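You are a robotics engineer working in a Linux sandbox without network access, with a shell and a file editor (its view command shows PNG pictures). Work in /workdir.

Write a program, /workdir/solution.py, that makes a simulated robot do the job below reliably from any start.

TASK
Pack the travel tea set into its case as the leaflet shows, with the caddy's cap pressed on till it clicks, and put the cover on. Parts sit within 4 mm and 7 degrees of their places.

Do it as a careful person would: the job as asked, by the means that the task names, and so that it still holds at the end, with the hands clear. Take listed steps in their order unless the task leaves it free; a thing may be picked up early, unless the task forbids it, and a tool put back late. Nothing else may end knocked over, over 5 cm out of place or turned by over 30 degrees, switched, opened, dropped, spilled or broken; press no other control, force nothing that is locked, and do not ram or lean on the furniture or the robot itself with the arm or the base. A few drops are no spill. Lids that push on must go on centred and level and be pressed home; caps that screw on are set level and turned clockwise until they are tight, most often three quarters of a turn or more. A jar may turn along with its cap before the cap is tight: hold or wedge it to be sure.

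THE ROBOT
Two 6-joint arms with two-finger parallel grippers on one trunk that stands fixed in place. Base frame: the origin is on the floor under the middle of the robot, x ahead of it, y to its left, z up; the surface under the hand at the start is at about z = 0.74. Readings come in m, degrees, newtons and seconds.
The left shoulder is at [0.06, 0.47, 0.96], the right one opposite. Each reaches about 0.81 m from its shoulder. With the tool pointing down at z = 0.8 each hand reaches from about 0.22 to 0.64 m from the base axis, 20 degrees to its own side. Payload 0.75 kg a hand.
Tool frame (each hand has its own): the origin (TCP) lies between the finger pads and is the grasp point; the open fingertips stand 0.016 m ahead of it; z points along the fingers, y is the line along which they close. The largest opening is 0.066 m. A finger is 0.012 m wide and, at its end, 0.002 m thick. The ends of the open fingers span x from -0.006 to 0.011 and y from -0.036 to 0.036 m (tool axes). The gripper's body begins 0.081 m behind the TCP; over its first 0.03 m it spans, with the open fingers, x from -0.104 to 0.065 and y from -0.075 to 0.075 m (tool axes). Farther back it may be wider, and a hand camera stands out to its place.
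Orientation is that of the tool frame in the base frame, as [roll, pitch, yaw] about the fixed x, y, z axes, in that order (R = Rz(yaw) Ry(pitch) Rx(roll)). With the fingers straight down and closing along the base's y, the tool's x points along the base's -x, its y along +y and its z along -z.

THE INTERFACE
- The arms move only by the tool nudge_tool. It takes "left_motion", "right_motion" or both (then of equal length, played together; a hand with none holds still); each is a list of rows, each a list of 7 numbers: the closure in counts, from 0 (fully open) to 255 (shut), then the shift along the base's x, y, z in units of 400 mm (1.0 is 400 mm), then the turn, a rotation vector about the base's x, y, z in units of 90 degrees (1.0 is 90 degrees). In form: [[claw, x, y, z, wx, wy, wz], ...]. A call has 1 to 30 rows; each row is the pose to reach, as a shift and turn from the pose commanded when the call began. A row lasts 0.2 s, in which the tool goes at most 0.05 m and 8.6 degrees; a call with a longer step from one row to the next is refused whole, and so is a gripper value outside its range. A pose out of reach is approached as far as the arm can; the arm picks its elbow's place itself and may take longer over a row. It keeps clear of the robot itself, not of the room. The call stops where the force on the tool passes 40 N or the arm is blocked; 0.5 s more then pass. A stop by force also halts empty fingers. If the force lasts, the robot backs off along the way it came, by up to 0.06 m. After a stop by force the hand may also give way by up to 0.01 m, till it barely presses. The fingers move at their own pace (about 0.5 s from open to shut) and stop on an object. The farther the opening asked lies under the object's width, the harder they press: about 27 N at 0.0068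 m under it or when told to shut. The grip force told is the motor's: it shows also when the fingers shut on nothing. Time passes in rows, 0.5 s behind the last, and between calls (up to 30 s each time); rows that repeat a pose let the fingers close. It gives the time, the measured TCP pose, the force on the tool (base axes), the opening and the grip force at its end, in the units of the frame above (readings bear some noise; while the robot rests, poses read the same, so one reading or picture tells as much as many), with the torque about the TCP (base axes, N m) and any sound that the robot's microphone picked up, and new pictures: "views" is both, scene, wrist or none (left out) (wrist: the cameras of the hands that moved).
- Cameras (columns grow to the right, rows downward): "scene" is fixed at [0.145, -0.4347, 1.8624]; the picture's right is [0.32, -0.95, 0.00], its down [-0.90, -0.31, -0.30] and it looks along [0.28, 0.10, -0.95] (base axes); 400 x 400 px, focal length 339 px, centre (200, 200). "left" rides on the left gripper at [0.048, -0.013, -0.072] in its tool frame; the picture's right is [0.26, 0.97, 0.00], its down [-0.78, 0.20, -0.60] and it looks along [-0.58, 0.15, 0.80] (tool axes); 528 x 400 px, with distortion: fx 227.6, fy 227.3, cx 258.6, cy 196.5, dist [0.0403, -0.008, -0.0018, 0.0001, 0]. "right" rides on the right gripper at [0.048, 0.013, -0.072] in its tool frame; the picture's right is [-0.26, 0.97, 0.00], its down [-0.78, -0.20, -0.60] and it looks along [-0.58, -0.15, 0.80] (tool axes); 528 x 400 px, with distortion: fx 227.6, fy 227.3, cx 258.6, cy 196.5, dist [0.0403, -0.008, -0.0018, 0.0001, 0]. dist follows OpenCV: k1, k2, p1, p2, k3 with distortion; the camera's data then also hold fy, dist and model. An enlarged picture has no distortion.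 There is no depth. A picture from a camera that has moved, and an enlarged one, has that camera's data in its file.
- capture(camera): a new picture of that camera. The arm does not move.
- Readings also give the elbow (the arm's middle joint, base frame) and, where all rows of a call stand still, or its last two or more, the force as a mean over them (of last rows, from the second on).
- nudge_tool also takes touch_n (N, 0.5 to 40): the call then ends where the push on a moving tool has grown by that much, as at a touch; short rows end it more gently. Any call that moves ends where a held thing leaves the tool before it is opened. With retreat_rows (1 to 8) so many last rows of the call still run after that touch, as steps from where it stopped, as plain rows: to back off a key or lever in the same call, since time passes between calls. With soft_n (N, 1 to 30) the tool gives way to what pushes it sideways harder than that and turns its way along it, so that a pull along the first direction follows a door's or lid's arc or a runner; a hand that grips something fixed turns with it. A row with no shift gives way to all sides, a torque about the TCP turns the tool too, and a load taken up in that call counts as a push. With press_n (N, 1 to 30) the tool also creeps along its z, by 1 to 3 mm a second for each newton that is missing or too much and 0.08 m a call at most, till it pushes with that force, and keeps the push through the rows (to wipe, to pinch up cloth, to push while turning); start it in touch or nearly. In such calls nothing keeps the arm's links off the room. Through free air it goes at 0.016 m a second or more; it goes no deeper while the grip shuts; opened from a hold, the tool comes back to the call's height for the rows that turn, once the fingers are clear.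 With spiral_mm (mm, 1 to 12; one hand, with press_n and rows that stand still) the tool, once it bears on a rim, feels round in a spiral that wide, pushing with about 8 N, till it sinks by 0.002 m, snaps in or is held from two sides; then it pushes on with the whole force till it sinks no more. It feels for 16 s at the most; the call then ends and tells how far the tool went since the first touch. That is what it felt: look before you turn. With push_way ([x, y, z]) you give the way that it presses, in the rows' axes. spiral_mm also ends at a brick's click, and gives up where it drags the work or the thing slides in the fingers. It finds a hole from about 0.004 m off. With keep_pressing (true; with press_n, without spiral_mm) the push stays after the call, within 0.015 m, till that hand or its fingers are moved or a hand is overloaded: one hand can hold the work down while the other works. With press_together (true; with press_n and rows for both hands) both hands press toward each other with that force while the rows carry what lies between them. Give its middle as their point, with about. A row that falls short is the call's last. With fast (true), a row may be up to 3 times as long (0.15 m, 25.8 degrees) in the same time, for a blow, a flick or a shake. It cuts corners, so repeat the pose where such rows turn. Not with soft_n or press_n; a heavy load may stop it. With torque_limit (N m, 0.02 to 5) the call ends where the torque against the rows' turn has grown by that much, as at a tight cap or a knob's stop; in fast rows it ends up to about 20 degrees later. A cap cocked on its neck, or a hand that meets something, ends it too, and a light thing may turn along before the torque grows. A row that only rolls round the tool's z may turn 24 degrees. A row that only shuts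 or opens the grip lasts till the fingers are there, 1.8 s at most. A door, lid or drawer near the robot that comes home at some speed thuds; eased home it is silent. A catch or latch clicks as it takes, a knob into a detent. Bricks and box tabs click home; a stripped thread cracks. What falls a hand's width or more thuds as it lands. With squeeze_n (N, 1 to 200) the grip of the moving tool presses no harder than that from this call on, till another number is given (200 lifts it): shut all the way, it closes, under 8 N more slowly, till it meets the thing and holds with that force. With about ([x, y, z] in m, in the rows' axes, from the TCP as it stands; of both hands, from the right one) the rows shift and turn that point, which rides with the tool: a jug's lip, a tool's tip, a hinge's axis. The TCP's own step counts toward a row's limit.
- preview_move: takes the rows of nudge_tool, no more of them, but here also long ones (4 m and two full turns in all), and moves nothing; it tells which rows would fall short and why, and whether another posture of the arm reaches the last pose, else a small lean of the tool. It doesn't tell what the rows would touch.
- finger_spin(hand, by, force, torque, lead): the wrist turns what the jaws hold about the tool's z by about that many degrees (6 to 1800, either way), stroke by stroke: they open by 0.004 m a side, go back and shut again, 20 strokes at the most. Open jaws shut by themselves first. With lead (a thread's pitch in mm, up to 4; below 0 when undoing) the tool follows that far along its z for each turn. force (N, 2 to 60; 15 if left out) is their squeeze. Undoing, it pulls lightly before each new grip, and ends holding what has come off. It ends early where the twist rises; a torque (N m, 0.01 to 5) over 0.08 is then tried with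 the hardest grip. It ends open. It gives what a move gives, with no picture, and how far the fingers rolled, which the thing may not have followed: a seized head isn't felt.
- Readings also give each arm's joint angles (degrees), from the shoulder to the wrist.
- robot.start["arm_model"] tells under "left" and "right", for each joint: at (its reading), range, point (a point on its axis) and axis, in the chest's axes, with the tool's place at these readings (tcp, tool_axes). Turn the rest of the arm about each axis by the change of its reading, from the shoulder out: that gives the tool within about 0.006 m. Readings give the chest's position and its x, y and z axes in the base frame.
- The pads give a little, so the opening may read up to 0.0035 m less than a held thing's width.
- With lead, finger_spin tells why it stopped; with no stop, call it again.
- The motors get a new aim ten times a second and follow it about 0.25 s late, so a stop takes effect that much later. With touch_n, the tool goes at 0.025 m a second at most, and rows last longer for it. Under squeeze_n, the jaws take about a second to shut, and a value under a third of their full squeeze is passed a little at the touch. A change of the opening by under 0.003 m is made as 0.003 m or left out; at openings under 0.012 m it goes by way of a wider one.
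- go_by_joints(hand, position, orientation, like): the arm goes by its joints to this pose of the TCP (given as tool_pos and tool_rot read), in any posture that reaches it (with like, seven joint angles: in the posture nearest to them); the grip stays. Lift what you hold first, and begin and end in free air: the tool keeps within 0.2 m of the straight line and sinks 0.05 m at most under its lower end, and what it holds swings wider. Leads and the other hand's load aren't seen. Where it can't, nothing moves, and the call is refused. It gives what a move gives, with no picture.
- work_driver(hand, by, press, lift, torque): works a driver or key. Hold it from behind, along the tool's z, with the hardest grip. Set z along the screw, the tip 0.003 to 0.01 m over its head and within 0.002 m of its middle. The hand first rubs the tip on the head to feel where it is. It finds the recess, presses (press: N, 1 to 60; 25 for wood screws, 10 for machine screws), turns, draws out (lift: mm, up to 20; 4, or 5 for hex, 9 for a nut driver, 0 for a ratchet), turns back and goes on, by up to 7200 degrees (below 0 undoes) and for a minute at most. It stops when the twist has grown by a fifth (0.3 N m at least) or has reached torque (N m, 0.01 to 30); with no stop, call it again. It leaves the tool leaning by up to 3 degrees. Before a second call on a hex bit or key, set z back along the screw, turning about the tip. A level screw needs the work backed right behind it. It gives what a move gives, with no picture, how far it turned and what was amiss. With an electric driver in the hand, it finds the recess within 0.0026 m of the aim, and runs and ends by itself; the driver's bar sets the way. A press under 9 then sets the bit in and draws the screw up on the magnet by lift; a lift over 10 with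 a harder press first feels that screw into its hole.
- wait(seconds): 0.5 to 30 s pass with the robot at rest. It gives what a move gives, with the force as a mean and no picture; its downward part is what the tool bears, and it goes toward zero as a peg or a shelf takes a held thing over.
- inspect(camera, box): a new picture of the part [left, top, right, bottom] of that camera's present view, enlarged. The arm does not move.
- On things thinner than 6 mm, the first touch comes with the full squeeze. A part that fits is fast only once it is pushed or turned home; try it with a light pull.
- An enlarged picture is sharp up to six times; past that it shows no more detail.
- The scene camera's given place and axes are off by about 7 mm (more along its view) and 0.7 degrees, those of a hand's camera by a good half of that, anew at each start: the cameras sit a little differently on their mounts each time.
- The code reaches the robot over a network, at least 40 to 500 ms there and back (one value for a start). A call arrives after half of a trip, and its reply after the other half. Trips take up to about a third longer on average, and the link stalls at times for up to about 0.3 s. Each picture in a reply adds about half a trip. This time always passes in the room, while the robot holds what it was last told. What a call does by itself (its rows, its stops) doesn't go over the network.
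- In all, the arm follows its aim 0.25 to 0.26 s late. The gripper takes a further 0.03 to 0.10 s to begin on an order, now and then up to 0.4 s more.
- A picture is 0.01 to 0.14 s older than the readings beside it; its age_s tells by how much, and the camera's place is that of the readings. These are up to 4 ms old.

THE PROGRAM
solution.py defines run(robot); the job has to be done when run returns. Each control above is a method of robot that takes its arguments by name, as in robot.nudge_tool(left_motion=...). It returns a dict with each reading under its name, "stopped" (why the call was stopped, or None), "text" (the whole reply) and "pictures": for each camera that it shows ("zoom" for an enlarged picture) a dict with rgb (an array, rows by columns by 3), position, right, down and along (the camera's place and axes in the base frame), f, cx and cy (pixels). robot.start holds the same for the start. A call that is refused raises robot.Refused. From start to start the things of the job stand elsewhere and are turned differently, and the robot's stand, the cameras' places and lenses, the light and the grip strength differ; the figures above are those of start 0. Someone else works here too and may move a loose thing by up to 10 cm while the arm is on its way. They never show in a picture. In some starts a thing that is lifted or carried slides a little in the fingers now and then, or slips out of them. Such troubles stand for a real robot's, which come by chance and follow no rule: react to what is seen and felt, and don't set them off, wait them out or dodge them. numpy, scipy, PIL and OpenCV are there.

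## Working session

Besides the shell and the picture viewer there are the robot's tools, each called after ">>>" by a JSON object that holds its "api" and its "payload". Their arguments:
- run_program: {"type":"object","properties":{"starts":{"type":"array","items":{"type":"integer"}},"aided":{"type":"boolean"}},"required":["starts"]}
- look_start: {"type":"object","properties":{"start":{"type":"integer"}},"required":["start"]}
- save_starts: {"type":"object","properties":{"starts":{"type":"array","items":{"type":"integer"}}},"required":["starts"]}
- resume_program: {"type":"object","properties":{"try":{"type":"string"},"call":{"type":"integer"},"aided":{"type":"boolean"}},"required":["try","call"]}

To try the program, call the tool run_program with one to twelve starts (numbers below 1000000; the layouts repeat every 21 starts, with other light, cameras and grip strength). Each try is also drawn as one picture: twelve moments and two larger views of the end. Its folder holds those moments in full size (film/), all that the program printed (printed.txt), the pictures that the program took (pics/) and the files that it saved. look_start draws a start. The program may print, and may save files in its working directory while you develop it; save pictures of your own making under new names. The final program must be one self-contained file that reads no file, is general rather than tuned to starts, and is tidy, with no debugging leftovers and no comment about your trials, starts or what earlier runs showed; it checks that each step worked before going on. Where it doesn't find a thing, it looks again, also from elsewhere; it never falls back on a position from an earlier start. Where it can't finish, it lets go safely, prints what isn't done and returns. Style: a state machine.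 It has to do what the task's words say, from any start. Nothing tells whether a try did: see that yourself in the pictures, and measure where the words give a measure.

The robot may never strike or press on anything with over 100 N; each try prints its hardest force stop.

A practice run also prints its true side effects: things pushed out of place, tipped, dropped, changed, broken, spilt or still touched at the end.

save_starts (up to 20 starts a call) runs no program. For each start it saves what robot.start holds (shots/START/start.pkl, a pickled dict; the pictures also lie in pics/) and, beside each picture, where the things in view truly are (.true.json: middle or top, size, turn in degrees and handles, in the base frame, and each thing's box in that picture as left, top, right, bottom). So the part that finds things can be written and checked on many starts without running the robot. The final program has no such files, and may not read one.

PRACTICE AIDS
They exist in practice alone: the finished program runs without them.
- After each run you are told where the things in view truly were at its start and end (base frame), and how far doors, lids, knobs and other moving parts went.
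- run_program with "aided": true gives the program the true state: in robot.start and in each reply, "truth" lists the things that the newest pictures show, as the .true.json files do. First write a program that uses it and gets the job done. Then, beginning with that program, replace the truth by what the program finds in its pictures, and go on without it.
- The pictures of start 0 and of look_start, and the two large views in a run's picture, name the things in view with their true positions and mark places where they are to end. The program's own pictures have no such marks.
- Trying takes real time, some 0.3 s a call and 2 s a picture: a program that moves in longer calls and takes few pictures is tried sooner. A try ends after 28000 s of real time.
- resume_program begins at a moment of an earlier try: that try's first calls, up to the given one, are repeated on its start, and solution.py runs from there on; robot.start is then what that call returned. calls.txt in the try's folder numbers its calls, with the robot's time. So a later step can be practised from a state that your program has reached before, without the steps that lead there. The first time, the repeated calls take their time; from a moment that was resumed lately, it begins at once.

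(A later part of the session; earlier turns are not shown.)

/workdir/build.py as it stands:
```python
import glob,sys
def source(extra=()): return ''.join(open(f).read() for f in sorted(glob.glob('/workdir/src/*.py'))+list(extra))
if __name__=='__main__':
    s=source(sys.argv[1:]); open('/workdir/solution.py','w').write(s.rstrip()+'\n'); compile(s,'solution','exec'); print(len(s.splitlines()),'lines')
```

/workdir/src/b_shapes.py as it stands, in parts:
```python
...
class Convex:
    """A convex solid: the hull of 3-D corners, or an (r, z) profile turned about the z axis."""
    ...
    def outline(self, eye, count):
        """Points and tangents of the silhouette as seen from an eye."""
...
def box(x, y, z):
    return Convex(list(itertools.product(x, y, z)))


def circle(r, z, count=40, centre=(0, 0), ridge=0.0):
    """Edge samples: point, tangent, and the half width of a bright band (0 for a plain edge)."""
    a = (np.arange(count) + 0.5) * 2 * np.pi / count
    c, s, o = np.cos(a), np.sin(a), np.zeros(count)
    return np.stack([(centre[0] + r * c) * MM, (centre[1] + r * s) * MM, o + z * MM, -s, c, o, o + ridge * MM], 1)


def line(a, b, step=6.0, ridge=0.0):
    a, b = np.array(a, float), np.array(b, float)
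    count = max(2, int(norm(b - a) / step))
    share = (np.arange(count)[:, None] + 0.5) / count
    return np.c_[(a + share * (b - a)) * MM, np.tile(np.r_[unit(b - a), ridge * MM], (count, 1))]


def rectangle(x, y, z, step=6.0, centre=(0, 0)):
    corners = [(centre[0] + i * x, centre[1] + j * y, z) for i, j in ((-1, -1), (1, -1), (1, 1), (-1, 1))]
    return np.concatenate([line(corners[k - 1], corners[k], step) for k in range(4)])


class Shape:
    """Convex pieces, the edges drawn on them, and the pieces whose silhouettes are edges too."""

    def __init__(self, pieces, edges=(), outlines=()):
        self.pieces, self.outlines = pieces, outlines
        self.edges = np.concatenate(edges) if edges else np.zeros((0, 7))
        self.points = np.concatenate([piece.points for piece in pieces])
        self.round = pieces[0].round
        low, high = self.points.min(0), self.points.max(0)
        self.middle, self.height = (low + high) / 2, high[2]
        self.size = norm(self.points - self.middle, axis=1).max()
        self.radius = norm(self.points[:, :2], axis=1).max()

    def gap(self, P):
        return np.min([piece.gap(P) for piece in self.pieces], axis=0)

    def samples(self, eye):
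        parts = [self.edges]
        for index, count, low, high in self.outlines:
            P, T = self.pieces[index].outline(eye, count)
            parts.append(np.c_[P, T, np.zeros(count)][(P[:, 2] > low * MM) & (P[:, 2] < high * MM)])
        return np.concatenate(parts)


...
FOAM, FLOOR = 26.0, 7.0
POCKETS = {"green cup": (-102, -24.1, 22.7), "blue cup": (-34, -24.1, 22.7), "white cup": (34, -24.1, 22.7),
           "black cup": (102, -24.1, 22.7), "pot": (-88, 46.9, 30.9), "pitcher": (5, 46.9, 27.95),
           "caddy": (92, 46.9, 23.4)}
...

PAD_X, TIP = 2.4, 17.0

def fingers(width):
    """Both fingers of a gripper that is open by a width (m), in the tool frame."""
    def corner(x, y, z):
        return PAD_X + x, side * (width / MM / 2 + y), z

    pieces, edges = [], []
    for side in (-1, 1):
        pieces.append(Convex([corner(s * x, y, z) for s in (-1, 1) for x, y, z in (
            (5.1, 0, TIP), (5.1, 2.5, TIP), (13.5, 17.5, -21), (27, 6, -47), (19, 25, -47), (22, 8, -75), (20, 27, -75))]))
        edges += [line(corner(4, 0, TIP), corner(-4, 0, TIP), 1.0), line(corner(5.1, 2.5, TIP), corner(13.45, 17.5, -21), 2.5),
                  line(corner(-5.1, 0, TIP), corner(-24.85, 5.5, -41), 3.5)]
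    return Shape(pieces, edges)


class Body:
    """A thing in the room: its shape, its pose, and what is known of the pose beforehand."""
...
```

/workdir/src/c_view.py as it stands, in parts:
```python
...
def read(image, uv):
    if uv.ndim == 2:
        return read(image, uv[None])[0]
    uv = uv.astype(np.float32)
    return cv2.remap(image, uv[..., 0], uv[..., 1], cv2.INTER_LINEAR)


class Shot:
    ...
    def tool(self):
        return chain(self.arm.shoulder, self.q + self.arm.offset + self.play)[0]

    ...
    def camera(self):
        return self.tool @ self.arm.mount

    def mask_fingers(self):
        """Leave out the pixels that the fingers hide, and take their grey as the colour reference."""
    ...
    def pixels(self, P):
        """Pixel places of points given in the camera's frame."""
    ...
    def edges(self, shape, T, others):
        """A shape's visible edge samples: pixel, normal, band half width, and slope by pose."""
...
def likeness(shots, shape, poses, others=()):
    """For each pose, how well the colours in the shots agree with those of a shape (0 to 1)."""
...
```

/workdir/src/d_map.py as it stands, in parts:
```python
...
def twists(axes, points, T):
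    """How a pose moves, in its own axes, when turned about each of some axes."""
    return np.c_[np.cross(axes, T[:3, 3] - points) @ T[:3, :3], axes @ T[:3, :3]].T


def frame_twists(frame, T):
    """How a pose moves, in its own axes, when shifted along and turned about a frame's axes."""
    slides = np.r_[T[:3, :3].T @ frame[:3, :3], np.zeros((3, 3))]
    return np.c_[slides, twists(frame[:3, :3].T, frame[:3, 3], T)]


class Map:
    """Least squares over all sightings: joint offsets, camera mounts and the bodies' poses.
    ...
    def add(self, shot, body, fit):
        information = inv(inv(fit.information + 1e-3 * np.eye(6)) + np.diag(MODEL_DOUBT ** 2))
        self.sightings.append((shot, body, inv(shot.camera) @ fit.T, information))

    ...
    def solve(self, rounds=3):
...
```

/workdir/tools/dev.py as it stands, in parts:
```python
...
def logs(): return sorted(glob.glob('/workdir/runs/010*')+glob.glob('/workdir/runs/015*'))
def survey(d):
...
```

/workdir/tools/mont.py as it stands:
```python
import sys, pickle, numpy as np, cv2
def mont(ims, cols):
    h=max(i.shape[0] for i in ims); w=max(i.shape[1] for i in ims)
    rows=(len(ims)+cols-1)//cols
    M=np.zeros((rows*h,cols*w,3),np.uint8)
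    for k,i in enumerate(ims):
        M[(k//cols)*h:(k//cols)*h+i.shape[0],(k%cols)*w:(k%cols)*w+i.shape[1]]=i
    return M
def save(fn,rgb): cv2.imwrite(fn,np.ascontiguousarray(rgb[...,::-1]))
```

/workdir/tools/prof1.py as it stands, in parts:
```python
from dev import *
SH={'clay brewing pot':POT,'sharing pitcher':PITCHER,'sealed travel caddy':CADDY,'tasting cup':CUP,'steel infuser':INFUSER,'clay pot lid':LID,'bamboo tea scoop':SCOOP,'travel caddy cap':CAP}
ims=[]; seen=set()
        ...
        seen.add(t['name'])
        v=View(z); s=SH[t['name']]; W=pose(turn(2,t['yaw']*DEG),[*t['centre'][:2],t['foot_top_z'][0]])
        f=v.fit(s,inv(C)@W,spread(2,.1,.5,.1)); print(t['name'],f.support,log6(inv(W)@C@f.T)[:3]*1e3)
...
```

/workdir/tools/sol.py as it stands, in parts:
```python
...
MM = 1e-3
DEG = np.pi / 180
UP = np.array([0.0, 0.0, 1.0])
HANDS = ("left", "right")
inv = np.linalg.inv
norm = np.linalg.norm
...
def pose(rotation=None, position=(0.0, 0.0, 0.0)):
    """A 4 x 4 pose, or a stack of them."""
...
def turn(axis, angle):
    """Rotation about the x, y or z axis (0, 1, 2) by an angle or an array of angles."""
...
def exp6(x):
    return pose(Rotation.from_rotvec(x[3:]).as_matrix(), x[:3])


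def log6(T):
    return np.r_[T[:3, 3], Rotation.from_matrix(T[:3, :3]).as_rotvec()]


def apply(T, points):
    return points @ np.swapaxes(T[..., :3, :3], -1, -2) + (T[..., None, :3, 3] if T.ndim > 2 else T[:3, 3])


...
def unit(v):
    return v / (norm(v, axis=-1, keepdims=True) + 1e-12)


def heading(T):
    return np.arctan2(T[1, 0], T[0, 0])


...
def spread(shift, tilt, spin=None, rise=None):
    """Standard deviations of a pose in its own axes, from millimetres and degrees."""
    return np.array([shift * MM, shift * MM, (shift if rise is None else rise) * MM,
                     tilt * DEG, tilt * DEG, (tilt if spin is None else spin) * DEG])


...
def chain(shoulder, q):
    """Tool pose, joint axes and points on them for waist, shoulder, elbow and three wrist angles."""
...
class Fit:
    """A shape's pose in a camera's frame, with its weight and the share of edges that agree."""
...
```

View /workdir/out/m1.png

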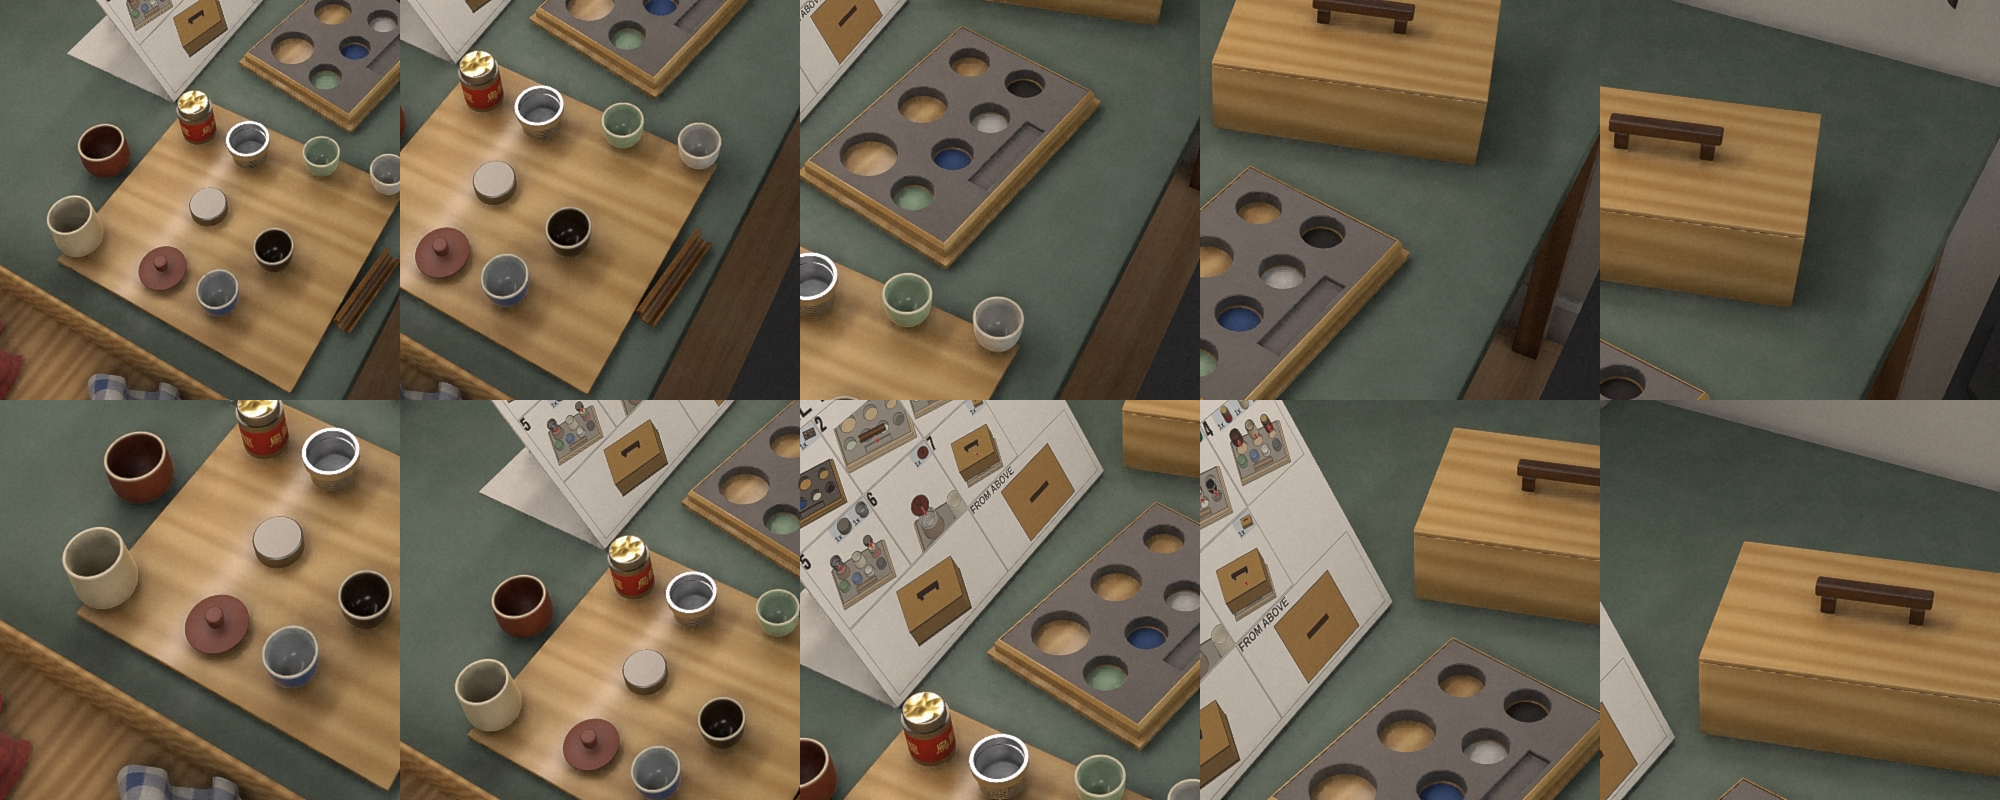

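```bash
cd /workdir; python - <<'EOF'
s=open('src/b_shapes.py').read()
a=s.index('class Shape:'); b=s.index('PAD_X, TIP')
s=s[:a]+'''def band(r, z, out, up, *paints, count=16, centre=(0, 0)):
    """A colour patch: points on a circle, their normals, and the paints that they may show."""
    rows = circle(r, z, count, centre)
    return rows[:, :3], unit(np.c_[out * rows[:, 4], -out * rows[:, 3], np.full(count, up)]), paints


def spots(points, *paints, normal=UP):
    """A colour patch of single points."""
    points = np.array(list(points), float) * MM
    return points, np.tile(normal, (len(points), 1)), paints


def frame(x, y, z, *paints, step=40.0, out=0.0):
    """A colour patch along a rectangle."""
    rows = rectangle(x, y, z, step)
    return rows[:, :3], unit(np.c_[out * rows[:, 4], -out * rows[:, 3], np.ones(len(rows))]), paints


class Shape:
    """Convex pieces, the edges drawn on them, the pieces whose silhouettes are edges too
    (piece, samples, lowest and highest z), and the colour patches."""

    def __init__(self, pieces, edges=(), outlines=(), patches=()):
        self.pieces, self.outlines = pieces, outlines
        self.edges = np.concatenate(edges) if edges else np.zeros((0, 7))
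        self.patches = [(np.float32(points), np.float32(normals), paints) for points, normals, paints in patches]
        self.points = np.concatenate([piece.points for piece in pieces])
        self.round = pieces[0].round
        low, high = self.points.min(0), self.points.max(0)
        self.middle, self.height = (low + high) / 2, high[2]
        self.corners = np.array([self.middle] + list(itertools.product(*zip(low, high))))
        self.size = norm(self.points - self.middle, axis=1).max()
        self.radius = norm(self.points[:, :2], axis=1).max()

    def gap(self, P):
        return np.min([piece.gap(P) for piece in self.pieces], axis=0)

    def samples(self, eye):
        parts = [self.edges]
        for index, count, low, high in self.outlines:
            P, T = self.pieces[index].outline(eye, count)
            parts.append(np.c_[P, T, np.zeros(count)][(P[:, 2] > low * MM) & (P[:, 2] < high * MM)])
        return np.concatenate(parts)


# A colour is log green, log red less that, and log blue less that, all against the fingers' grey.
TINTS = np.float32([[0, 1, 0], [1, -1, -1], [0, 0, 1]])
PAINTS = {name: np.float32(values) for name, values in {
    "table": (1.0, -0.14, -0.06, 0.2, 0.04, 0.04),
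    "wood": (1.35, 0.18, -0.36, 0.2, 0.05, 0.1),
    "foam": (1.1, 0.03, 0.04, 0.2, 0.04, 0.04),
    "paper": (1.55, 0.0, 0.0, 0.2, 0.04, 0.04),
}.items()}
GROUND = ("table", "wood")


def vessel(profile, rim, inside, outside):
    top, wide = profile[-1][1], max(r for r, _ in profile)
    return Shape([Convex(profile)], [circle(rim, top, 56, ridge=1.6)], [(0, 64, 3.0, top - 4.0)],
                 [band(rim, top, 0, 1, "rim"), band(0.6 * rim, top, 0, 1, inside, count=10),
                  band(wide - 1, 0.55 * top, 1, -0.2, outside), band(wide + 8, 0, 1, 0.3, *GROUND)])


def cup(inside, outside):
    return vessel([(14, 0), (18, 4.5), (20.6, 9), (22, 15), (23.4, 32.8)], 22.0, inside, outside)


PARTS = {
    "scoop": Shape(
        [Convex([(x, s * y, z) for x in (-53, 53) for s in (-1, 1)
                 for y, z in ((3, 0), (7, 2.2), (10, 6), (11, 10), (11, 15))])],
        [line((-52, y, 15), (52, y, 15), 4, ridge=1.2) for y in (-9.8, 9.8)], [(0, 90, -1, 30)],
        [spots(itertools.product(range(-30, 31, 12), (-6, 0, 6), [9]), "scoop"),
         spots(itertools.product((-47, 47), (-5, 0, 5), [7]), "scoop"), frame(62, 21, 4, *GROUND, step=14, out=0.5)]),
    "green cup": cup("green inside", "green"),
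    "blue cup": cup("blue inside", "blue"),
    "white cup": cup("white inside", "white"),
    "black cup": cup("black", "black"),
    "pot": vessel([(21, 0), (27, 6), (29.3, 11), (30, 17), (29.6, 30), (28.4, 44.8)], 27.0, "clay inside", "clay"),
    "pitcher": vessel([(19, 0), (24, 6), (26.3, 11), (27, 17), (26.3, 35), (24.7, 58.8)], 23.3, "cream inside", "cream"),
    "caddy": Shape(
        [Convex([(21.5, 0), (22.5, 1), (22.5, 50), (21.5, 51)]), Convex([(20, 51), (20, 61.5), (18.5, 63)])],
        [circle(18.5, 63), circle(22.5, 44), circle(22.5, 7)], [(0, 56, 8, 49), (1, 40, 54, 61)],
        [band(12, 63, 0, 1, "foil"), band(22.5, 36, 1, 0, "label"), band(22.5, 14, 1, 0, "label"),
         band(31, 0, 1, 0.3, *GROUND)]),
    "cap": Shape(
        [Convex([(23, 0), (23, 14.5), (21.5, 16)])], [circle(21.5, 16, 56)], [(0, 56, -1, 14)],
        [band(18, 16, 0, 1, "tin"), band(8, 16, 0, 1, "tin", count=6), band(23, 7, 1, 0, "tin side"),
         band(31, 0, 1, 0.6, *GROUND)]),
    "infuser": Shape(
        [Convex([(27, 28), (27, 37)]), Convex([(21, 0), (23, 2), (23, 28)])],
        [circle(25, 37, 56, ridge=2.0)], [(0, 56, 27, 36), (1, 48, -1, 27)],
        [band(25, 37, 0, 1, "steel"), band(14, 37, 0, 1, "steel inside", count=10), band(23, 14, 1, -0.4, "mesh"),
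         band(34, 0, 1, 0.3, *GROUND)]),
    "lid": Shape(
        [Convex([(26.5, 6), (27.5, 7.5), (27, 9), (18, 12), (7, 14)]),
         Convex([(7.3, 13), (8, 24.5), (6.3, 27)]), Convex([(21, 0), (21, 6)])],
        [], [(0, 72, 0, 30), (1, 24, 15, 30)],
        [band(23, 10, 0, 1, "lid"), band(12, 13, 0, 1, "lid", count=8), band(36, 2, 1, 0.8, *GROUND)]),
}

FOAM, FLOOR = 26.0, 7.0
POCKETS = {"green cup": (-102, -24.1, 22.7), "blue cup": (-34, -24.1, 22.7), "white cup": (34, -24.1, 22.7),
           "black cup": (102, -24.1, 22.7), "pot": (-88, 46.9, 30.9), "pitcher": (5, 46.9, 27.95),
           "caddy": (92, 46.9, 23.4)}
SLOT = (0, -71.8)
CASE = Shape(
    [box((-138.5, 138.5), (-93.5, 93.5), (0, FOAM)), box((-146, 146), (-101, 101), (0, FLOOR))],
    [circle(r, FOAM, 32, (x, y)) for x, y, r in POCKETS.values()]
    + [rectangle(54.06, 12.1, FOAM, centre=SLOT), rectangle(134.75, 89.25, FOAM)], [],
    [frame(124, 82, FOAM, "foam"), spots(itertools.product(range(-120, 121, 30), (-70, 8), [FOAM]), "foam"),
     spots([(x + i, y + j, FLOOR + 4) for x, y, _ in list(POCKETS.values())[4:] for i, j in ((-7, 0), (7, 0), (0, 7), (0, -7))], "wood"),
     frame(166, 121, 0, *GROUND, out=0.5)])
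COVER = Shape(
    [box((-145, 145), (-100, 100), (0, 90)), box((-50, 50), (-7, 7), (106, 120)), box((-44, 44), (-5, 5), (90, 106))],
    [rectangle(145, 100, 90, 8)], [(0, 150, -1, 89), (1, 60, 100, 130)],
    [frame(132, 87, 90, "wood"), frame(80, 50, 90, "wood"), spots([(x, 0, 118) for x in range(-40, 41, 10)], "handle"),
     frame(165, 120, 0, "table", out=3.0)])
BOARD = Shape(
    [box((-140, 140), (-160, 160), (0, 8))], [], [(0, 200, -1, 30)],
    [frame(128, 148, 8, "wood"), frame(154, 174, 0, "table", out=0.3)])
BASKET = Shape(
    [Convex([(i * x, j * y, z) for i in (-1, 1) for j in (-1, 1) for x, y, z in ((200, 135, 0), (205, 140, 77))]),
     Convex([(i * x, j * y, z) for i in (-1, 1) for j in (-1, 1) for x, y, z in ((195, 130, 77), (170, 60, 138))])],
    [], [], [frame(199, 134, 72, "wicker"), frame(175, 110, 40, "wicker", "cloth"), frame(222, 157, 0, "table", out=2.0)])
LEAFLET = Shape(
    [Convex([(x, y, z) for y in (-210, 210) for x, z in ((-96.5, 0), (96.5, 0), (0, 265))])], [], [],
    [spots([(-96.5 + 0.364 * z, y, z) for y in range(-195, 196, 30) for z in (8, 50)], "paper", normal=(-0.94, 0, 0.34)),
     spots([(-96.5 + 0.364 * z, y, z) for y in (-200, 200) for z in range(20, 200, 30)], "paper", normal=(-0.94, 0, 0.34)),
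     spots([(-108, y, 0) for y in range(-200, 201, 25)] + [(x, y, 0) for x in (-90, -70) for y in (-230, 230)], "table")])

'''+s[b:]
s=s.replace("""            (5.1, 0, TIP)""","""            (5.1, 0, TIP)""")
open('src/b_shapes.py','w').write(s)
EOF
cat > src/f_find.py <<'EOF'
# ---------------------------------------------------------------- finding things

TABLE = 0.74


def lattice(x, y, step, z, rotations=np.eye(3)[None]):
    """Poses on a grid over the ranges x and y, with each of some rotations."""
    places = np.stack(np.meshgrid(np.arange(*x, step), np.arange(*y, step), [z]), -1).reshape(-1, 1, 3)
    return pose(rotations, places).reshape(-1, 4, 4)


def peaks(shots, shape, poses, count, apart, others=()):
    """The poses that agree best with the shots' colours and lie well apart, each nudged to its best."""
    score, result = likeness(shots, shape, poses), []
    step = spread(0.15 * apart / MM, 0.0, 0.0 if shape.round else 4.0, 0.0)
    while len(result) < count and score.max() > 0.1:
        T = poses[score.argmax()]
        score[norm(poses[:, :2, 3] - T[:2, 3], axis=1) < apart] = 0
        trials = np.array([T @ exp6(x * step) for x in Fit.DRAWS[::6]])
        fine = likeness(shots, shape, trials, others)
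        result.append((fine.max(), trials[fine.argmax()]))
    return sorted(result, key=lambda entry: -entry[0])


EOF
cd tools; cat >> dev.py <<'EOF'
def draw(s,bodies,S=1.5,im=None,col=(255,0,255)):
    if im is None: im=cv2.resize(s.rgb,None,fx=S,fy=S,interpolation=cv2.INTER_CUBIC)
    for b in bodies:
        e=s.edges(b.shape,b.T,[o for o in bodies if o is not b])[0] if len(b.shape.edges) or b.shape.outlines else np.concatenate([s.pixels(apply(inv(s.camera)@b.T,p[0])) for p in b.shape.patches])
        for u in e: cv2.circle(im,tuple(int(x) for x in np.round((u+.5)*S-.5)),int(S>2.5 or len(b.shape.edges)+len(b.shape.outlines)==0),col,-1)
    return im
NAMES={'fitted tea case':'case','clay brewing pot':'pot','sharing pitcher':'pitcher','sealed travel caddy':'caddy','steel infuser':'infuser','clay pot lid':'lid','bamboo tea scoop':'scoop','bamboo case cover':'cover','travel caddy cap':'cap','tea ware board':'board','bamboo washing basket':'basket','travel tea set leaflet':'leaflet'}
def shape_of(n): return PARTS.get(n) or dict(case=CASE,cover=COVER,board=BOARD,basket=BASKET,leaflet=LEAFLET)[n]
def tbodies(tr):
    out={}; cups=['green cup','blue cup','white cup','black cup']
    for t in tr:
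        n=NAMES.get(t['name']) or (cups.pop(0) if t['name']=='tasting cup' and cups else None)
        if not n or n in out: continue
        b=Body(n,shape_of(n),pose(turn(2,(t['yaw']+(90 if n in('board','basket','leaflet') else 0))*DEG),np.array(t['centre'])-[0,0,t['size'][2]/2])); b.tilt=t['tilt']; b.centre=np.array(t['centre']); b.half=t['size'][2]/2
        if b.tilt==0: b.T[2,3]=t['foot_top_z'][0]
        out[n]=b
    return out
def fit_fingers(M,s):
    f=max((Fit([s],s.fingers,s.camera@inv(m),spread(6,.45)) for m in (s.arm.mount,s.arm.given_mount)),key=lambda f:f.support)
    if f.support>.75: f.information=f.information*.2; M.add(s,None,f); M.solve(2)
    return f.support
EOF
cat > t5.py <<'EOF'
from dev import *
for d in logs():
    arms,shots,tr=survey(d); B=tbodies(tr); M=Map(list(arms.values())); t0=time.time()
    for s in shots: fit_fingers(M,s)
    for s in shots: s.mask_fingers()
    o=''
    for h,n,idx,P in (('right','case',(7,8),lattice((.38,.62),(-.42,-.04),.016,TABLE,turn(2,np.arange(0,360,10)*DEG))),('left','board',(5,),lattice((.38,.58),(-.12,.3),.012,TABLE,turn(2,np.arange(-90,90,8)*DEG))),('right','board',(9,),lattice((.38,.58),(-.12,.3),.012,TABLE,turn(2,np.arange(-90,90,8)*DEG)))):
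        for i in idx:
            s=shots[i]; best=None
            for sc,T in peaks([s],shape_of(n),P,2,.05):
                f=Fit([s],shape_of(n),T,spread(8,3.5,rise=15)); f=Fit([s],shape_of(n),f.T,spread(4,2,rise=8))
                if best is None or f.support>best[1].support: best=sc,f
            sc,f=best; o+=f' | {n} {sc:.2f} {f.support:.2f} {f.count} {((f.T-B[n].T)[:3,3]*1e3).round()} {((heading(f.T)-heading(B[n].T))/DEG+180)%360-180:.0f}'
    print(d[-2:],o,'%.1f'%(time.time()-t0))
EOF
python t5.py | sed 's/  */ /g; s/\[ /[/g'
```

```text
21 | case 0.80 0.88 247 [13. -12. 5.] 0 | case 0.79 0.92 346 [10. -10. 4.] 0 | board 0.74 0.92 140 [-19. 12. -12.] -94 | board 0.78 0.84 139 [13. -5. -1.] -90 2.5
22 | case 0.83 0.91 286 [1. -0. -3.] 1 | case 0.73 0.91 340 [-0. -1. -2.] 1 | board 0.78 0.92 154 [-10. -15. -9.] -90 | board 0.74 0.83 131 [-42. -17. 37.] -89 3.2
23 | case 0.83 0.87 276 [-8. -8. -4.] -3 | case 0.85 0.92 370 [-7. -4. -0.] -3 | board 0.73 0.88 136 [-21. 17. -11.] -91 | board 0.77 0.89 140 [1. -8. -4.] -93 3.5
24 | case 0.76 0.86 399 [7. -20. 1.] -1 | case 0.74 0.93 335 [5. -18. -0.] -1 | board 0.80 0.98 173 [4. -7. -1.] -91 | board 0.67 0.79 167 [10. -19. 26.] -91 2.9
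25 | case 0.78 0.90 313 [-13. 3. -8.] 1 | case 0.82 0.90 360 [-14. 3. -3.] 1 | board 0.79 0.88 154 [10. -2. 0.] -90 | board 0.66 0.81 134 [1. 9. -2.] -90 4.7
26 | case 0.79 0.86 376 [11. -21. -6.] -1 | case 0.85 0.88 386 [8. -19. -6.] -1 | board 0.83 0.98 152 [-11. -13. -10.] -90 | board 0.73 0.90 134 [-24. -30. 27.] -91 2.9
27 | case 0.75 0.89 225 [10. 3. 2.] -2 | case 0.74 0.85 319 [10. 4. -1.] -1 | board 0.77 0.93 152 [-4. -8. -6.] -90 | board 0.73 0.81 157 [76. 51. -35.] -2 3.6
28 | case 0.81 0.90 267 [2. -1. -4.] -0 | case 0.84 0.86 289 [-1. 0. -2.] 0 | board 0.72 0.72 99 [-2. -10. 19.] 88 | board 0.57 0.76 140 [12. 16. -13.] -89 3.0
29 | case 0.83 0.91 304 [-4. 2. -4.] -1 | case 0.76 0.86 360 [-3. 4. -2.] -1 | board 0.77 0.95 159 [20. -7. 3.] -91 | board 0.71 0.90 135 [-2. 6. -5.] -91 2.7
30 | case 0.83 0.87 332 [-8. 11. -2.] -3 | case 0.88 0.91 356 [-4. 12. 1.] -2 | board 0.85 0.95 148 [-13. -11. -9.] -92 | board 0.63 0.86 137 [23. 33. 6.] -2 3.1
31 | case 0.84 0.86 404 [1. 5. -3.] 3 | case 0.77 0.88 338 [-2. 3. -2.] 2 | board 0.78 0.95 154 [3. -4. 0.] -89 | board 0.70 0.86 148 [-7. 4. -3.] -88 3.5
32 | case 0.80 0.91 281 [-3. -5. -5.] -2 | case 0.87 0.89 354 [-2. -3. -3.] -2 | board 0.79 0.95 144 [-4. -4. -3.] -89 | board 0.72 0.92 127 [6. 1. -5.] 88 3.8
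33 | case 0.83 0.85 332 [9. -14. 2.] -0 | case 0.78 0.90 351 [8. -14. -2.] -0 | board 0.69 0.90 138 [8. 24. 6.] 93 | board 0.76 0.93 134 [16. -6. -12.] -91 2.8
35 | case 0.86 0.92 242 [2. 14. 4.] -3 | case 0.86 0.89 290 [5. 14. 1.] -2 | board 0.77 0.91 149 [15. 9. 4.] -94 | board 0.62 0.82 126 [34. 31. -19.] -92 3.7
37 | case 0.85 0.87 369 [-8. -9. -6.] -0 | case 0.81 0.84 372 [-9. -6. 0.] -1 | board 0.71 0.90 159 [16. 20. 1.] -87 | board 0.65 0.79 143 [-5. -11. -10.] -90 2.5
40 | case 0.83 0.86 336 [-13. 16. -2.] 0 | case 0.81 0.90 333 [-11. 16. -0.] 1 | board 0.76 0.90 143 [11. 4. 0.] 86 | board 0.68 0.89 134 [8. 36. -0.] 1 2.5
```

```bash
cd /workdir/tools; sed -i "s/n in('board','basket','leaflet')/n in('basket','leaflet')/" dev.py; cat > t6.py <<'EOF'
from dev import *
from multiprocessing import Pool
def one(d):
    arms,shots,tr=survey(d); B=tbodies(tr); M=Map(list(arms.values())); t0=time.time()
    for s in shots: fit_fingers(M,s)
    for s in shots: s.mask_fingers()
    m0={h:arms[h].mount for h in HANDS}
    for b in B.values(): b.rest=(b.T.copy(),spread(.4,.05,30 if b.shape.round else .35,.4))
    for n,i,P in (('case',8,lattice((.38,.62),(-.42,-.04),.016,TABLE,turn(2,np.arange(0,360,10)*DEG))),('board',5,lattice((.38,.58),(-.12,.3),.012,TABLE,turn(2,np.arange(-100,-79,8)*DEG)))):
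        s=shots[i]; sc,T=peaks([s],shape_of(n),P,1,.05)[0]
        f=Fit([s],shape_of(n),T,spread(8,3.5,rise=15)); f=Fit([s],shape_of(n),f.T,spread(4,2,rise=8)); M.add(s,B[n],f); M.solve()
    keep=[e for e in M.sightings if e[1] is None]; use=[b for n,b in B.items() if b.tilt==0 and n not in('basket','leaflet','cover')]
    for sg,names in ((spread(6,1.5),('case','board')),(spread(3,1.5),None),(spread(1.5,1.),None)):
        M.sightings=list(keep); rec=[]
        for s in shots:
            for b in use:
                if names and b.name not in names: continue
                f=Fit([s],b.shape,b.T,sg,[o for o in B.values() if o is not b])
                if f.support>.55 and f.count>30: M.add(s,b,f); rec.append((s,b,f))
        M.solve()
    chi={}
    for s,b,seen,w in M.sightings:
        if b is not None: e=log6(inv(s.camera@seen)@b.T); chi.setdefault(b.name,[]).append(e@w@e)
    o=d[-2:]+' '+' '.join(f'{h[0]} {np.round(arms[h].offset/DEG,1)} dm {(log6(inv(m0[h])@arms[h].mount)[:3]*1e3).round(1)}' for h in HANDS)+f' play {(np.std([s.play for s in shots],0)/DEG).round(2)} chi '+' '.join(f'{n[:3]}{np.median(v):.0f}' for n,v in chi.items())+' %.0fs'%(time.time()-t0)
    return d,o,({h:(arms[h].offset,arms[h].mount) for h in HANDS},[s.play for s in shots],{n:b.T for n,b in B.items()})
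if __name__=='__main__':
    out={}
    for d,o,c in Pool(2).imap(one,logs()): print(o); out[d]=c
    pickle.dump(out,open('../out/tcal.pkl','wb'))
EOF
cat >> dev.py <<'EOF'
def calibrated(d):
    arms,shots,tr=survey(d); B=tbodies(tr); A,P,T=pickle.load(open('/workdir/out/tcal.pkl','rb'))[d]
    for h in HANDS: arms[h].offset,arms[h].mount=A[h]
    for s,p in zip(shots,P): s.play=p; s.mask_fingers()
    for n,b in B.items(): b.T=T[n]
    return arms,shots,B
EOF
export OMP_NUM_THREADS=1 OPENBLAS_NUM_THREADS=1; time python t6.py | sed 's/  */ /g; s/\[ /[/g'
```

```text
21 l [-0.9 -2. 2.7 0.7 -4.2 -4.2] dm [-0.3 -0.2 0. ] r [-1.1 -0.7 0.5 2.6 0.2 -1.2] dm [0.2 -0. -0. ] play [0.04 0.06 0.05 0.2 0.17 0.05] chi blu4 bla8 sco4 boa9 pot4 pit8 cas6 gre3 inf9 lid7 cap2 cad2 whi3 9s
22 l [-0.6 1.2 -2.1 2.5 2.4 -0.4] dm [-0.1 -0.1 -0. ] r [-0.3 -0.6 0.7 0.8 -0.4 0.8] dm [-0.2 -0.1 -0. ] play [0.02 0.05 0.05 0.33 0.07 0.08] chi pot4 pit10 cad3 gre3 blu5 bla5 lid3 sco3 cap3 boa4 inf8 cas4 9s
23 l [-1.9 -2. 2.8 2.6 -4.8 -3. ] dm [-0.3 -0.1 0. ] r [0.3 0.1 -0.3 -0.7 0.3 -2.9] dm [0.2 0. 0. ] play [0.03 0.06 0.05 0.23 0.12 0.07] chi blu3 bla9 sco2 boa10 inf5 pot3 pit16 lid7 cap5 cas4 cad3 gre4 whi2 10s
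24 l [0.5 0.4 -0.9 -0.6 1.7 -0.2] dm [-0.1 -0.1 0. ] r [-0.8 -1.3 1.7 2.4 -1.5 -1.9] dm [-0.1 0. -0.1] play [0.02 0.03 0.03 0.09 0.12 0.09] chi pit5 cad1 blu3 lid3 cap3 boa10 pot6 sco6 inf8 cas5 gre2 bla7 9s
25 l [1. 0.4 -1.2 -2. 1.9 0.4] dm [-0. 0. -0.] r [1.1 -0.6 0.9 -1.9 -1.8 1.9] dm [-0. -0.1 -0. ] play [0.02 0.05 0.04 0.12 0.07 0.08] chi pot4 pit12 cad5 blu5 whi2 bla8 inf4 lid4 sco21 cap2 boa4 gre3 cas5 9s
26 l [-0.7 1.1 -2. 2.6 2.1 0.2] dm [-0.3 -0. -0. ] r [-1.3 -1.2 1.1 3.3 -0.6 -2.3] dm [-0. -0.1 -0. ] play [0.03 0.05 0.06 0.26 0.22 0.13] chi pot3 pit9 gre3 blu6 lid3 cap4 boa5 cad6 inf7 bla7 cas6 sco6 9s
27 l [-0.5 0.4 -0.9 1.4 1.2 -0.4] dm [-0.2 -0.1 0. ] r [-0.5 0.4 -0.6 -0.1 1.9 -2.2] dm [0.1 -0.2 0. ] play [0.03 0.02 0.03 0.15 0.1 0.05] chi pot4 pit13 cad4 blu6 whi2 bla7 lid3 sco2 cap1 boa6 inf3 cas6 gre3 9s
28 l [-0.8 -0. -0.1 1.9 -0.6 -3.3] dm [0. -0. -0.] r [0.1 -0.2 -0.1 -0.1 0.1 0.2] dm [-0. 0.1 -0. ] play [0.02 0.03 0.03 0.08 0.07 0.05] chi cas2 pot3 pit7 cad8 gre2 blu6 bla9 inf4 lid16 cap2 boa3 whi1 sco5 10s
29 l [1.9 0.7 -1.7 -3.7 3.2 0.7] dm [-0.6 -0.2 0.1] r [0.4 -0.5 0.7 -1.3 -0.6 -0.1] dm [-0.1 -0. -0. ] play [0.03 0.05 0.02 0.14 0.12 0.08] chi pot3 pit8 cad4 blu5 whi3 bla6 lid10 cap2 boa6 sco5 gre2 inf3 cas5 9s
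30 l [-1. 0.7 -1.3 2.7 0.7 -2.8] dm [-0.2 -0.1 -0. ] r [1.1 0.6 -0.6 -3. 0.9 -0.9] dm [0.1 0.1 -0. ] play [0.02 0.02 0.02 0.14 0.07 0.08] chi pot3 pit9 gre3 blu4 whi3 bla7 lid7 cap3 boa4 cad10 sco14 inf10 cas4 11s
31 l [0.3 0.2 -0.6 0.1 1.3 1.9] dm [-0.3 0.1 0. ] r [0. -0.7 0.9 0.2 -0.9 1.9] dm [0.2 -0.1 -0. ] play [0.03 0.04 0.04 0.13 0.12 0.06] chi gre2 blu4 bla9 inf6 lid4 sco5 boa5 pot4 cap3 cad4 cas6 whi2 8s
32 l [-0.1 0.6 -1.3 0.8 1.4 0.6] dm [0.1 0.2 -0.1] r [0.5 -0.1 0.1 -1.1 -0.3 -1.4] dm [0. -0.2 0. ] play [0.01 0.04 0.03 0.08 0.07 0.09] chi pot6 blu5 bla7 lid6 sco5 cap2 boa3 cad8 gre2 inf6 cas8 9s
33 l [0.9 -0.9 0.8 -3.1 -0.8 4.4] dm [0.1 -0.2 0. ] r [-1. -0.9 1. 2.7 -0.6 -1.2] dm [0.1 -0.1 0. ] play [0.02 0.04 0.04 0.15 0.11 0.1 ] chi pot5 pit9 cad4 gre2 blu5 bla9 lid14 sco1 cap2 boa9 inf5 cas6 9s
35 l [1.2 -0.9 0.9 -3.8 -1.1 -2.2] dm [-0.1 -0. -0. ] r [0.2 0.9 -1.2 -2.2 2.4 -1.7] dm [-0.2 0. -0. ] play [0.03 0.06 0.04 0.16 0.07 0.06] chi cas3 pit10 blu4 bla8 lid3 cap2 boa7 gre4 sco3 cad5 inf7 8s
37 l [1.6 -0.7 0.6 -3.6 -0.1 5.1] dm [0. 0. -0.] r [0.8 -1.3 1.6 -0.8 -2.5 0.4] dm [0.3 -0.1 0. ] play [0.04 0.05 0.05 0.19 0.09 0.07] chi pot5 pit8 gre2 blu6 whi2 lid7 boa10 bla8 cad8 cap8 cas6 inf5 10s
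40 l [0.3 -1.1 1.2 -1.9 -1.5 -3.7] dm [-0.1 0. -0. ] r [1.2 0.3 -0.4 -3.3 0.2 1.7] dm [0. 0.2 -0.1] play [0.03 0.04 0.04 0.11 0.07 0.04] chi pot4 pit10 cad4 gre3 blu7 whi2 bla7 lid8 cap2 boa5 inf13 cas3 10s
real	1m19.269s
user	2m12.431s
sys	0m0.964s
```

```bash
cd /workdir/tools; cat > t7.py <<'EOF'
from dev import *
from multiprocessing import Pool
def one(d):
    arms,shots,B=calibrated(d); use=[b for n,b in B.items() if b.tilt==0 and n not in('basket','leaflet','cover','pitcher','scoop')]; out=[]
    for s in shots:
        H=np.zeros((6,6)); g=np.zeros(6); s0=s.play; tool=s.tool
        for b in use:
            f=Fit([s],b.shape,b.T,spread(1.5,1.),[o for o in B.values() if o is not b])
            if f.support>.55 and f.count>30:
                w=inv(inv(f.information+1e-3*np.eye(6))+np.diag(spread(.3,.1)**2)); e=log6(inv(f.T)@b.T); J=frame_twists(tool,b.T)
                w=w/np.sqrt(1+e@w@e/12); H+=J.T@w@J; g+=J.T@w@e
        out.append((s.arm.hand,s.arm.shoulder,s.q,s.arm.offset,tool@exp6(np.linalg.solve(H+np.diag(spread(3,1)**-2.),g)),H))
    return out
if __name__=='__main__': pickle.dump(Pool(2).map(one,logs()),open('../out/t7.pkl','wb'))
EOF
cat > t8.py <<'EOF'
from dev import *
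D=pickle.load(open('../out/t7.pkl','rb')); A=[[e for e in r if e[0]==h] for r in D for h in HANDS]
def feats(e,kind):
    h,sh,q,off,T,H=e; Tm,ax,pt=chain(sh,q+off); J=twists(ax,pt,Tm)
    lever=np.cross(ax,Tm[:3,3]-.12*Tm[:3,2]-.02*Tm[:3,0]-pt)[:,2]
    return {'off':J*3*DEG,'mount':np.diag(spread(.3,.1)),'gain':J*(q-[0,.3,1.5,0,1.2,0])*.01,'sin':np.c_[J*np.sin(q),J*np.cos(q)]*.5*DEG,'grav':J*lever*np.array([1,1,1,4,4,4])*DEG,
      'rbase':np.r_[np.zeros((3,3)),Tm[:3,:3].T]*2*DEG,'rtool':np.eye(6)[:,3:]*2*DEG,'ptool':np.eye(6)[:,:3]*2*MM,'pbase':np.r_[Tm[:3,:3].T,np.zeros((3,3))]*2*MM,
      'base':frame_twists(pose(None,sh),Tm)*spread(2,.3),'sin2':np.c_[J*np.sin(2*q),J*np.cos(2*q)]*.2*DEG,'len':np.r_[Tm[:3,:3].T@np.c_[unit(pt[2]-pt[1]),unit(pt[3]-pt[2]),Tm[:3,2]],np.zeros((3,3))]*MM}[kind]
def ev(kinds,noise,scale=1):
    ll=0; loo=[]; X=[]
    for a in A:
        a=[e for e in a if np.linalg.eigvalsh(e[5]*np.outer(spread(1,.3),spread(1,.3))).min()>.02]
        F=np.concatenate([np.hstack([feats(e,k)*(1 if k in('off','mount') else scale) for k in kinds]) for e in a]); y=np.concatenate([log6(inv(chain(e[1],e[2]+e[3])[0])@e[4]) for e in a])
        N=np.zeros((len(y),)*2)
        for i,e in enumerate(a): N[6*i:6*i+6,6*i:6*i+6]=inv(e[5])+np.diag(noise**2)
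        K=F@F.T+N; Ki=inv(K); ll+=-.5*y@Ki@y-.5*np.linalg.slogdet(K)[1]; al=Ki@y; X.append(F.T@al)
        for i in range(len(a)): s=slice(6*i,6*i+6); loo.append(np.linalg.solve(Ki[s,s],al[s]))
    loo=np.abs(loo)*np.r_[[1e3]*3,[1/DEG]*3]
    return ll,np.median(loo,0),np.percentile(norm(loo[:,:3],axis=1),90),np.array(X)
b=ev(['off','mount'],spread(.2,.04))[0]
for ks in [[],['gain'],['sin'],['sin2'],['grav'],['rbase'],['rtool'],['ptool'],['pbase'],['base'],['len'],['grav','sin'],['grav','sin2'],['grav','base'],['grav','ptool']]:
  for sc in (.4,1.5):
    ll,m,p,X=ev(['off','mount']+ks,spread(.2,.04),sc); print(ks,sc,round(ll-b),m,round(p,2),X[:,12:].mean(0)[:6] if len(ks)==1 else '',X[:,12:].std(0)[:6] if len(ks)==1 else '')
EOF
export OMP_NUM_THREADS=1 OPENBLAS_NUM_THREADS=1; python t7.py; python t8.py | sed 's/  */ /g; s/\[ /[/g'
```

```text
[] 0.4 0 [0.72 0.69 0.55 0.16 0.16 0.07] 3.03 
[] 1.5 0 [0.72 0.69 0.55 0.16 0.16 0.07] 3.03 
['gain'] 0.4 629 [0.62 0.67 0.53 0.14 0.15 0.07] 2.86 [0.56 0.35 -0.15 0.07 -0.56 -0.09] [1.32 0.92 0.93 0.71 0.45 0.38]
['gain'] 1.5 534 [0.63 0.67 0.55 0.14 0.14 0.07] 2.99 [0.16 0.11 -0.04 0.14 -0.17 -0.03] [0.4 0.41 0.32 0.89 0.13 0.11]
['sin'] 0.4 628 [0.64 0.66 0.52 0.14 0.15 0.07] 2.85 [0.43 0.34 0.02 0.07 -0.13 -0.16] [1.28 0.97 0.59 0.62 0.44 0.62]
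['sin'] 1.5 590 [0.61 0.7 0.53 0.14 0.16 0.09] 2.85 [-0.01 0.08 0.07 0.16 -0.37 -0.07] [0.51 0.53 1.11 0.81 1.11 0.22]
['sin2'] 0.4 609 [0.67 0.66 0.5 0.13 0.15 0.09] 2.77 [0.09 0.27 0.25 0.09 0.73 -0.14] [0.71 0.99 1.33 0.5 0.57 0.98]
['sin2'] 1.5 672 [0.6 0.67 0.53 0.13 0.16 0.12] 2.97 [-0.22 0.02 0.07 0.19 0.26 -0.15] [0.44 0.63 0.72 0.79 0.24 0.54]
['grav'] 0.4 186 [0.7 0.74 0.49 0.16 0.16 0.07] 2.94 [0. -0.52 -0.26 -0.43 -0.83 0.02] [0. 1.83 0.15 0.58 0.42 0.02]
['grav'] 1.5 253 [0.73 0.78 0.54 0.15 0.16 0.07] 3.04 [0. -0.21 -0.08 -0.65 -0.35 0.08] [0. 0.85 0.52 0.8 0.24 0.1 ]
['rbase'] 0.4 220 [0.76 0.64 0.57 0.17 0.11 0.07] 3.05 [-0.09 0.13 0.13] [0.32 0.47 0.67]
['rbase'] 1.5 108 [0.75 0.65 0.57 0.18 0.11 0.07] 3.07 [-0.02 0.03 0.04] [0.09 0.13 0.19]
['rtool'] 0.4 -102 [0.72 0.68 0.52 0.17 0.16 0.07] 3.03 [0.04 0.1 -0. ] [0.09 0.11 0.01]
['rtool'] 1.5 -195 [0.72 0.68 0.52 0.17 0.16 0.07] 3.03 [0.01 0.03 -0. ] [0.02 0.03 0.03]
['ptool'] 0.4 159 [0.71 0.69 0.54 0.17 0.15 0.07] 3.04 [1.13 -0.11 -0.81] [0.91 0.56 0.58]
['ptool'] 1.5 117 [0.71 0.74 0.57 0.17 0.15 0.07] 3.14 [0.38 -0.04 -0.37] [0.3 0.19 0.24]
['pbase'] 0.4 748 [0.63 0.54 0.46 0.16 0.14 0.06] 2.55 [-0.77 0.12 0.25] [3.44 2.01 0.69]
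['pbase'] 1.5 1084 [0.59 0.59 0.46 0.15 0.14 0.06] 2.54 [-0.31 0.09 0.34] [1.54 0.74 0.86]
['base'] 0.4 878 [0.55 0.54 0.46 0.14 0.13 0.06] 2.55 [-0.7 0.1 0.24 -0.11 0.86 -0. ] [3.3 1.95 0.66 0.71 1.58 0. ]
['base'] 1.5 1218 [0.54 0.58 0.45 0.13 0.12 0.06] 2.55 [-0.25 0.05 0.32 0.08 0.41 -0. ] [1.48 0.71 0.83 0.26 0.81 0.02]
['len'] 0.4 130 [0.66 0.69 0.51 0.16 0.16 0.07] 2.98 [-0.26 -0.35 -0.59] [1.42 1.69 0.54]
['len'] 1.5 283 [0.71 0.68 0.5 0.15 0.15 0.06] 3.21 [-0.28 -0.25 -0.51] [0.87 1.27 0.42]
['grav', 'sin'] 0.4 637 [0.65 0.69 0.52 0.14 0.15 0.07] 2.84 
['grav', 'sin'] 1.5 615 [0.63 0.68 0.52 0.13 0.16 0.09] 3.06 
['grav', 'sin2'] 0.4 621 [0.65 0.66 0.51 0.14 0.15 0.09] 2.77 
['grav', 'sin2'] 1.5 689 [0.6 0.71 0.51 0.14 0.15 0.11] 3.01 
['grav', 'base'] 0.4 931 [0.62 0.55 0.47 0.14 0.12 0.06] 2.47 
['grav', 'base'] 1.5 1234 [0.63 0.61 0.5 0.12 0.12 0.06] 2.62 
['grav', 'ptool'] 0.4 280 [0.73 0.72 0.49 0.16 0.16 0.07] 3.04 
['grav', 'ptool'] 1.5 271 [0.79 0.77 0.54 0.14 0.16 0.07] 3.39 
```

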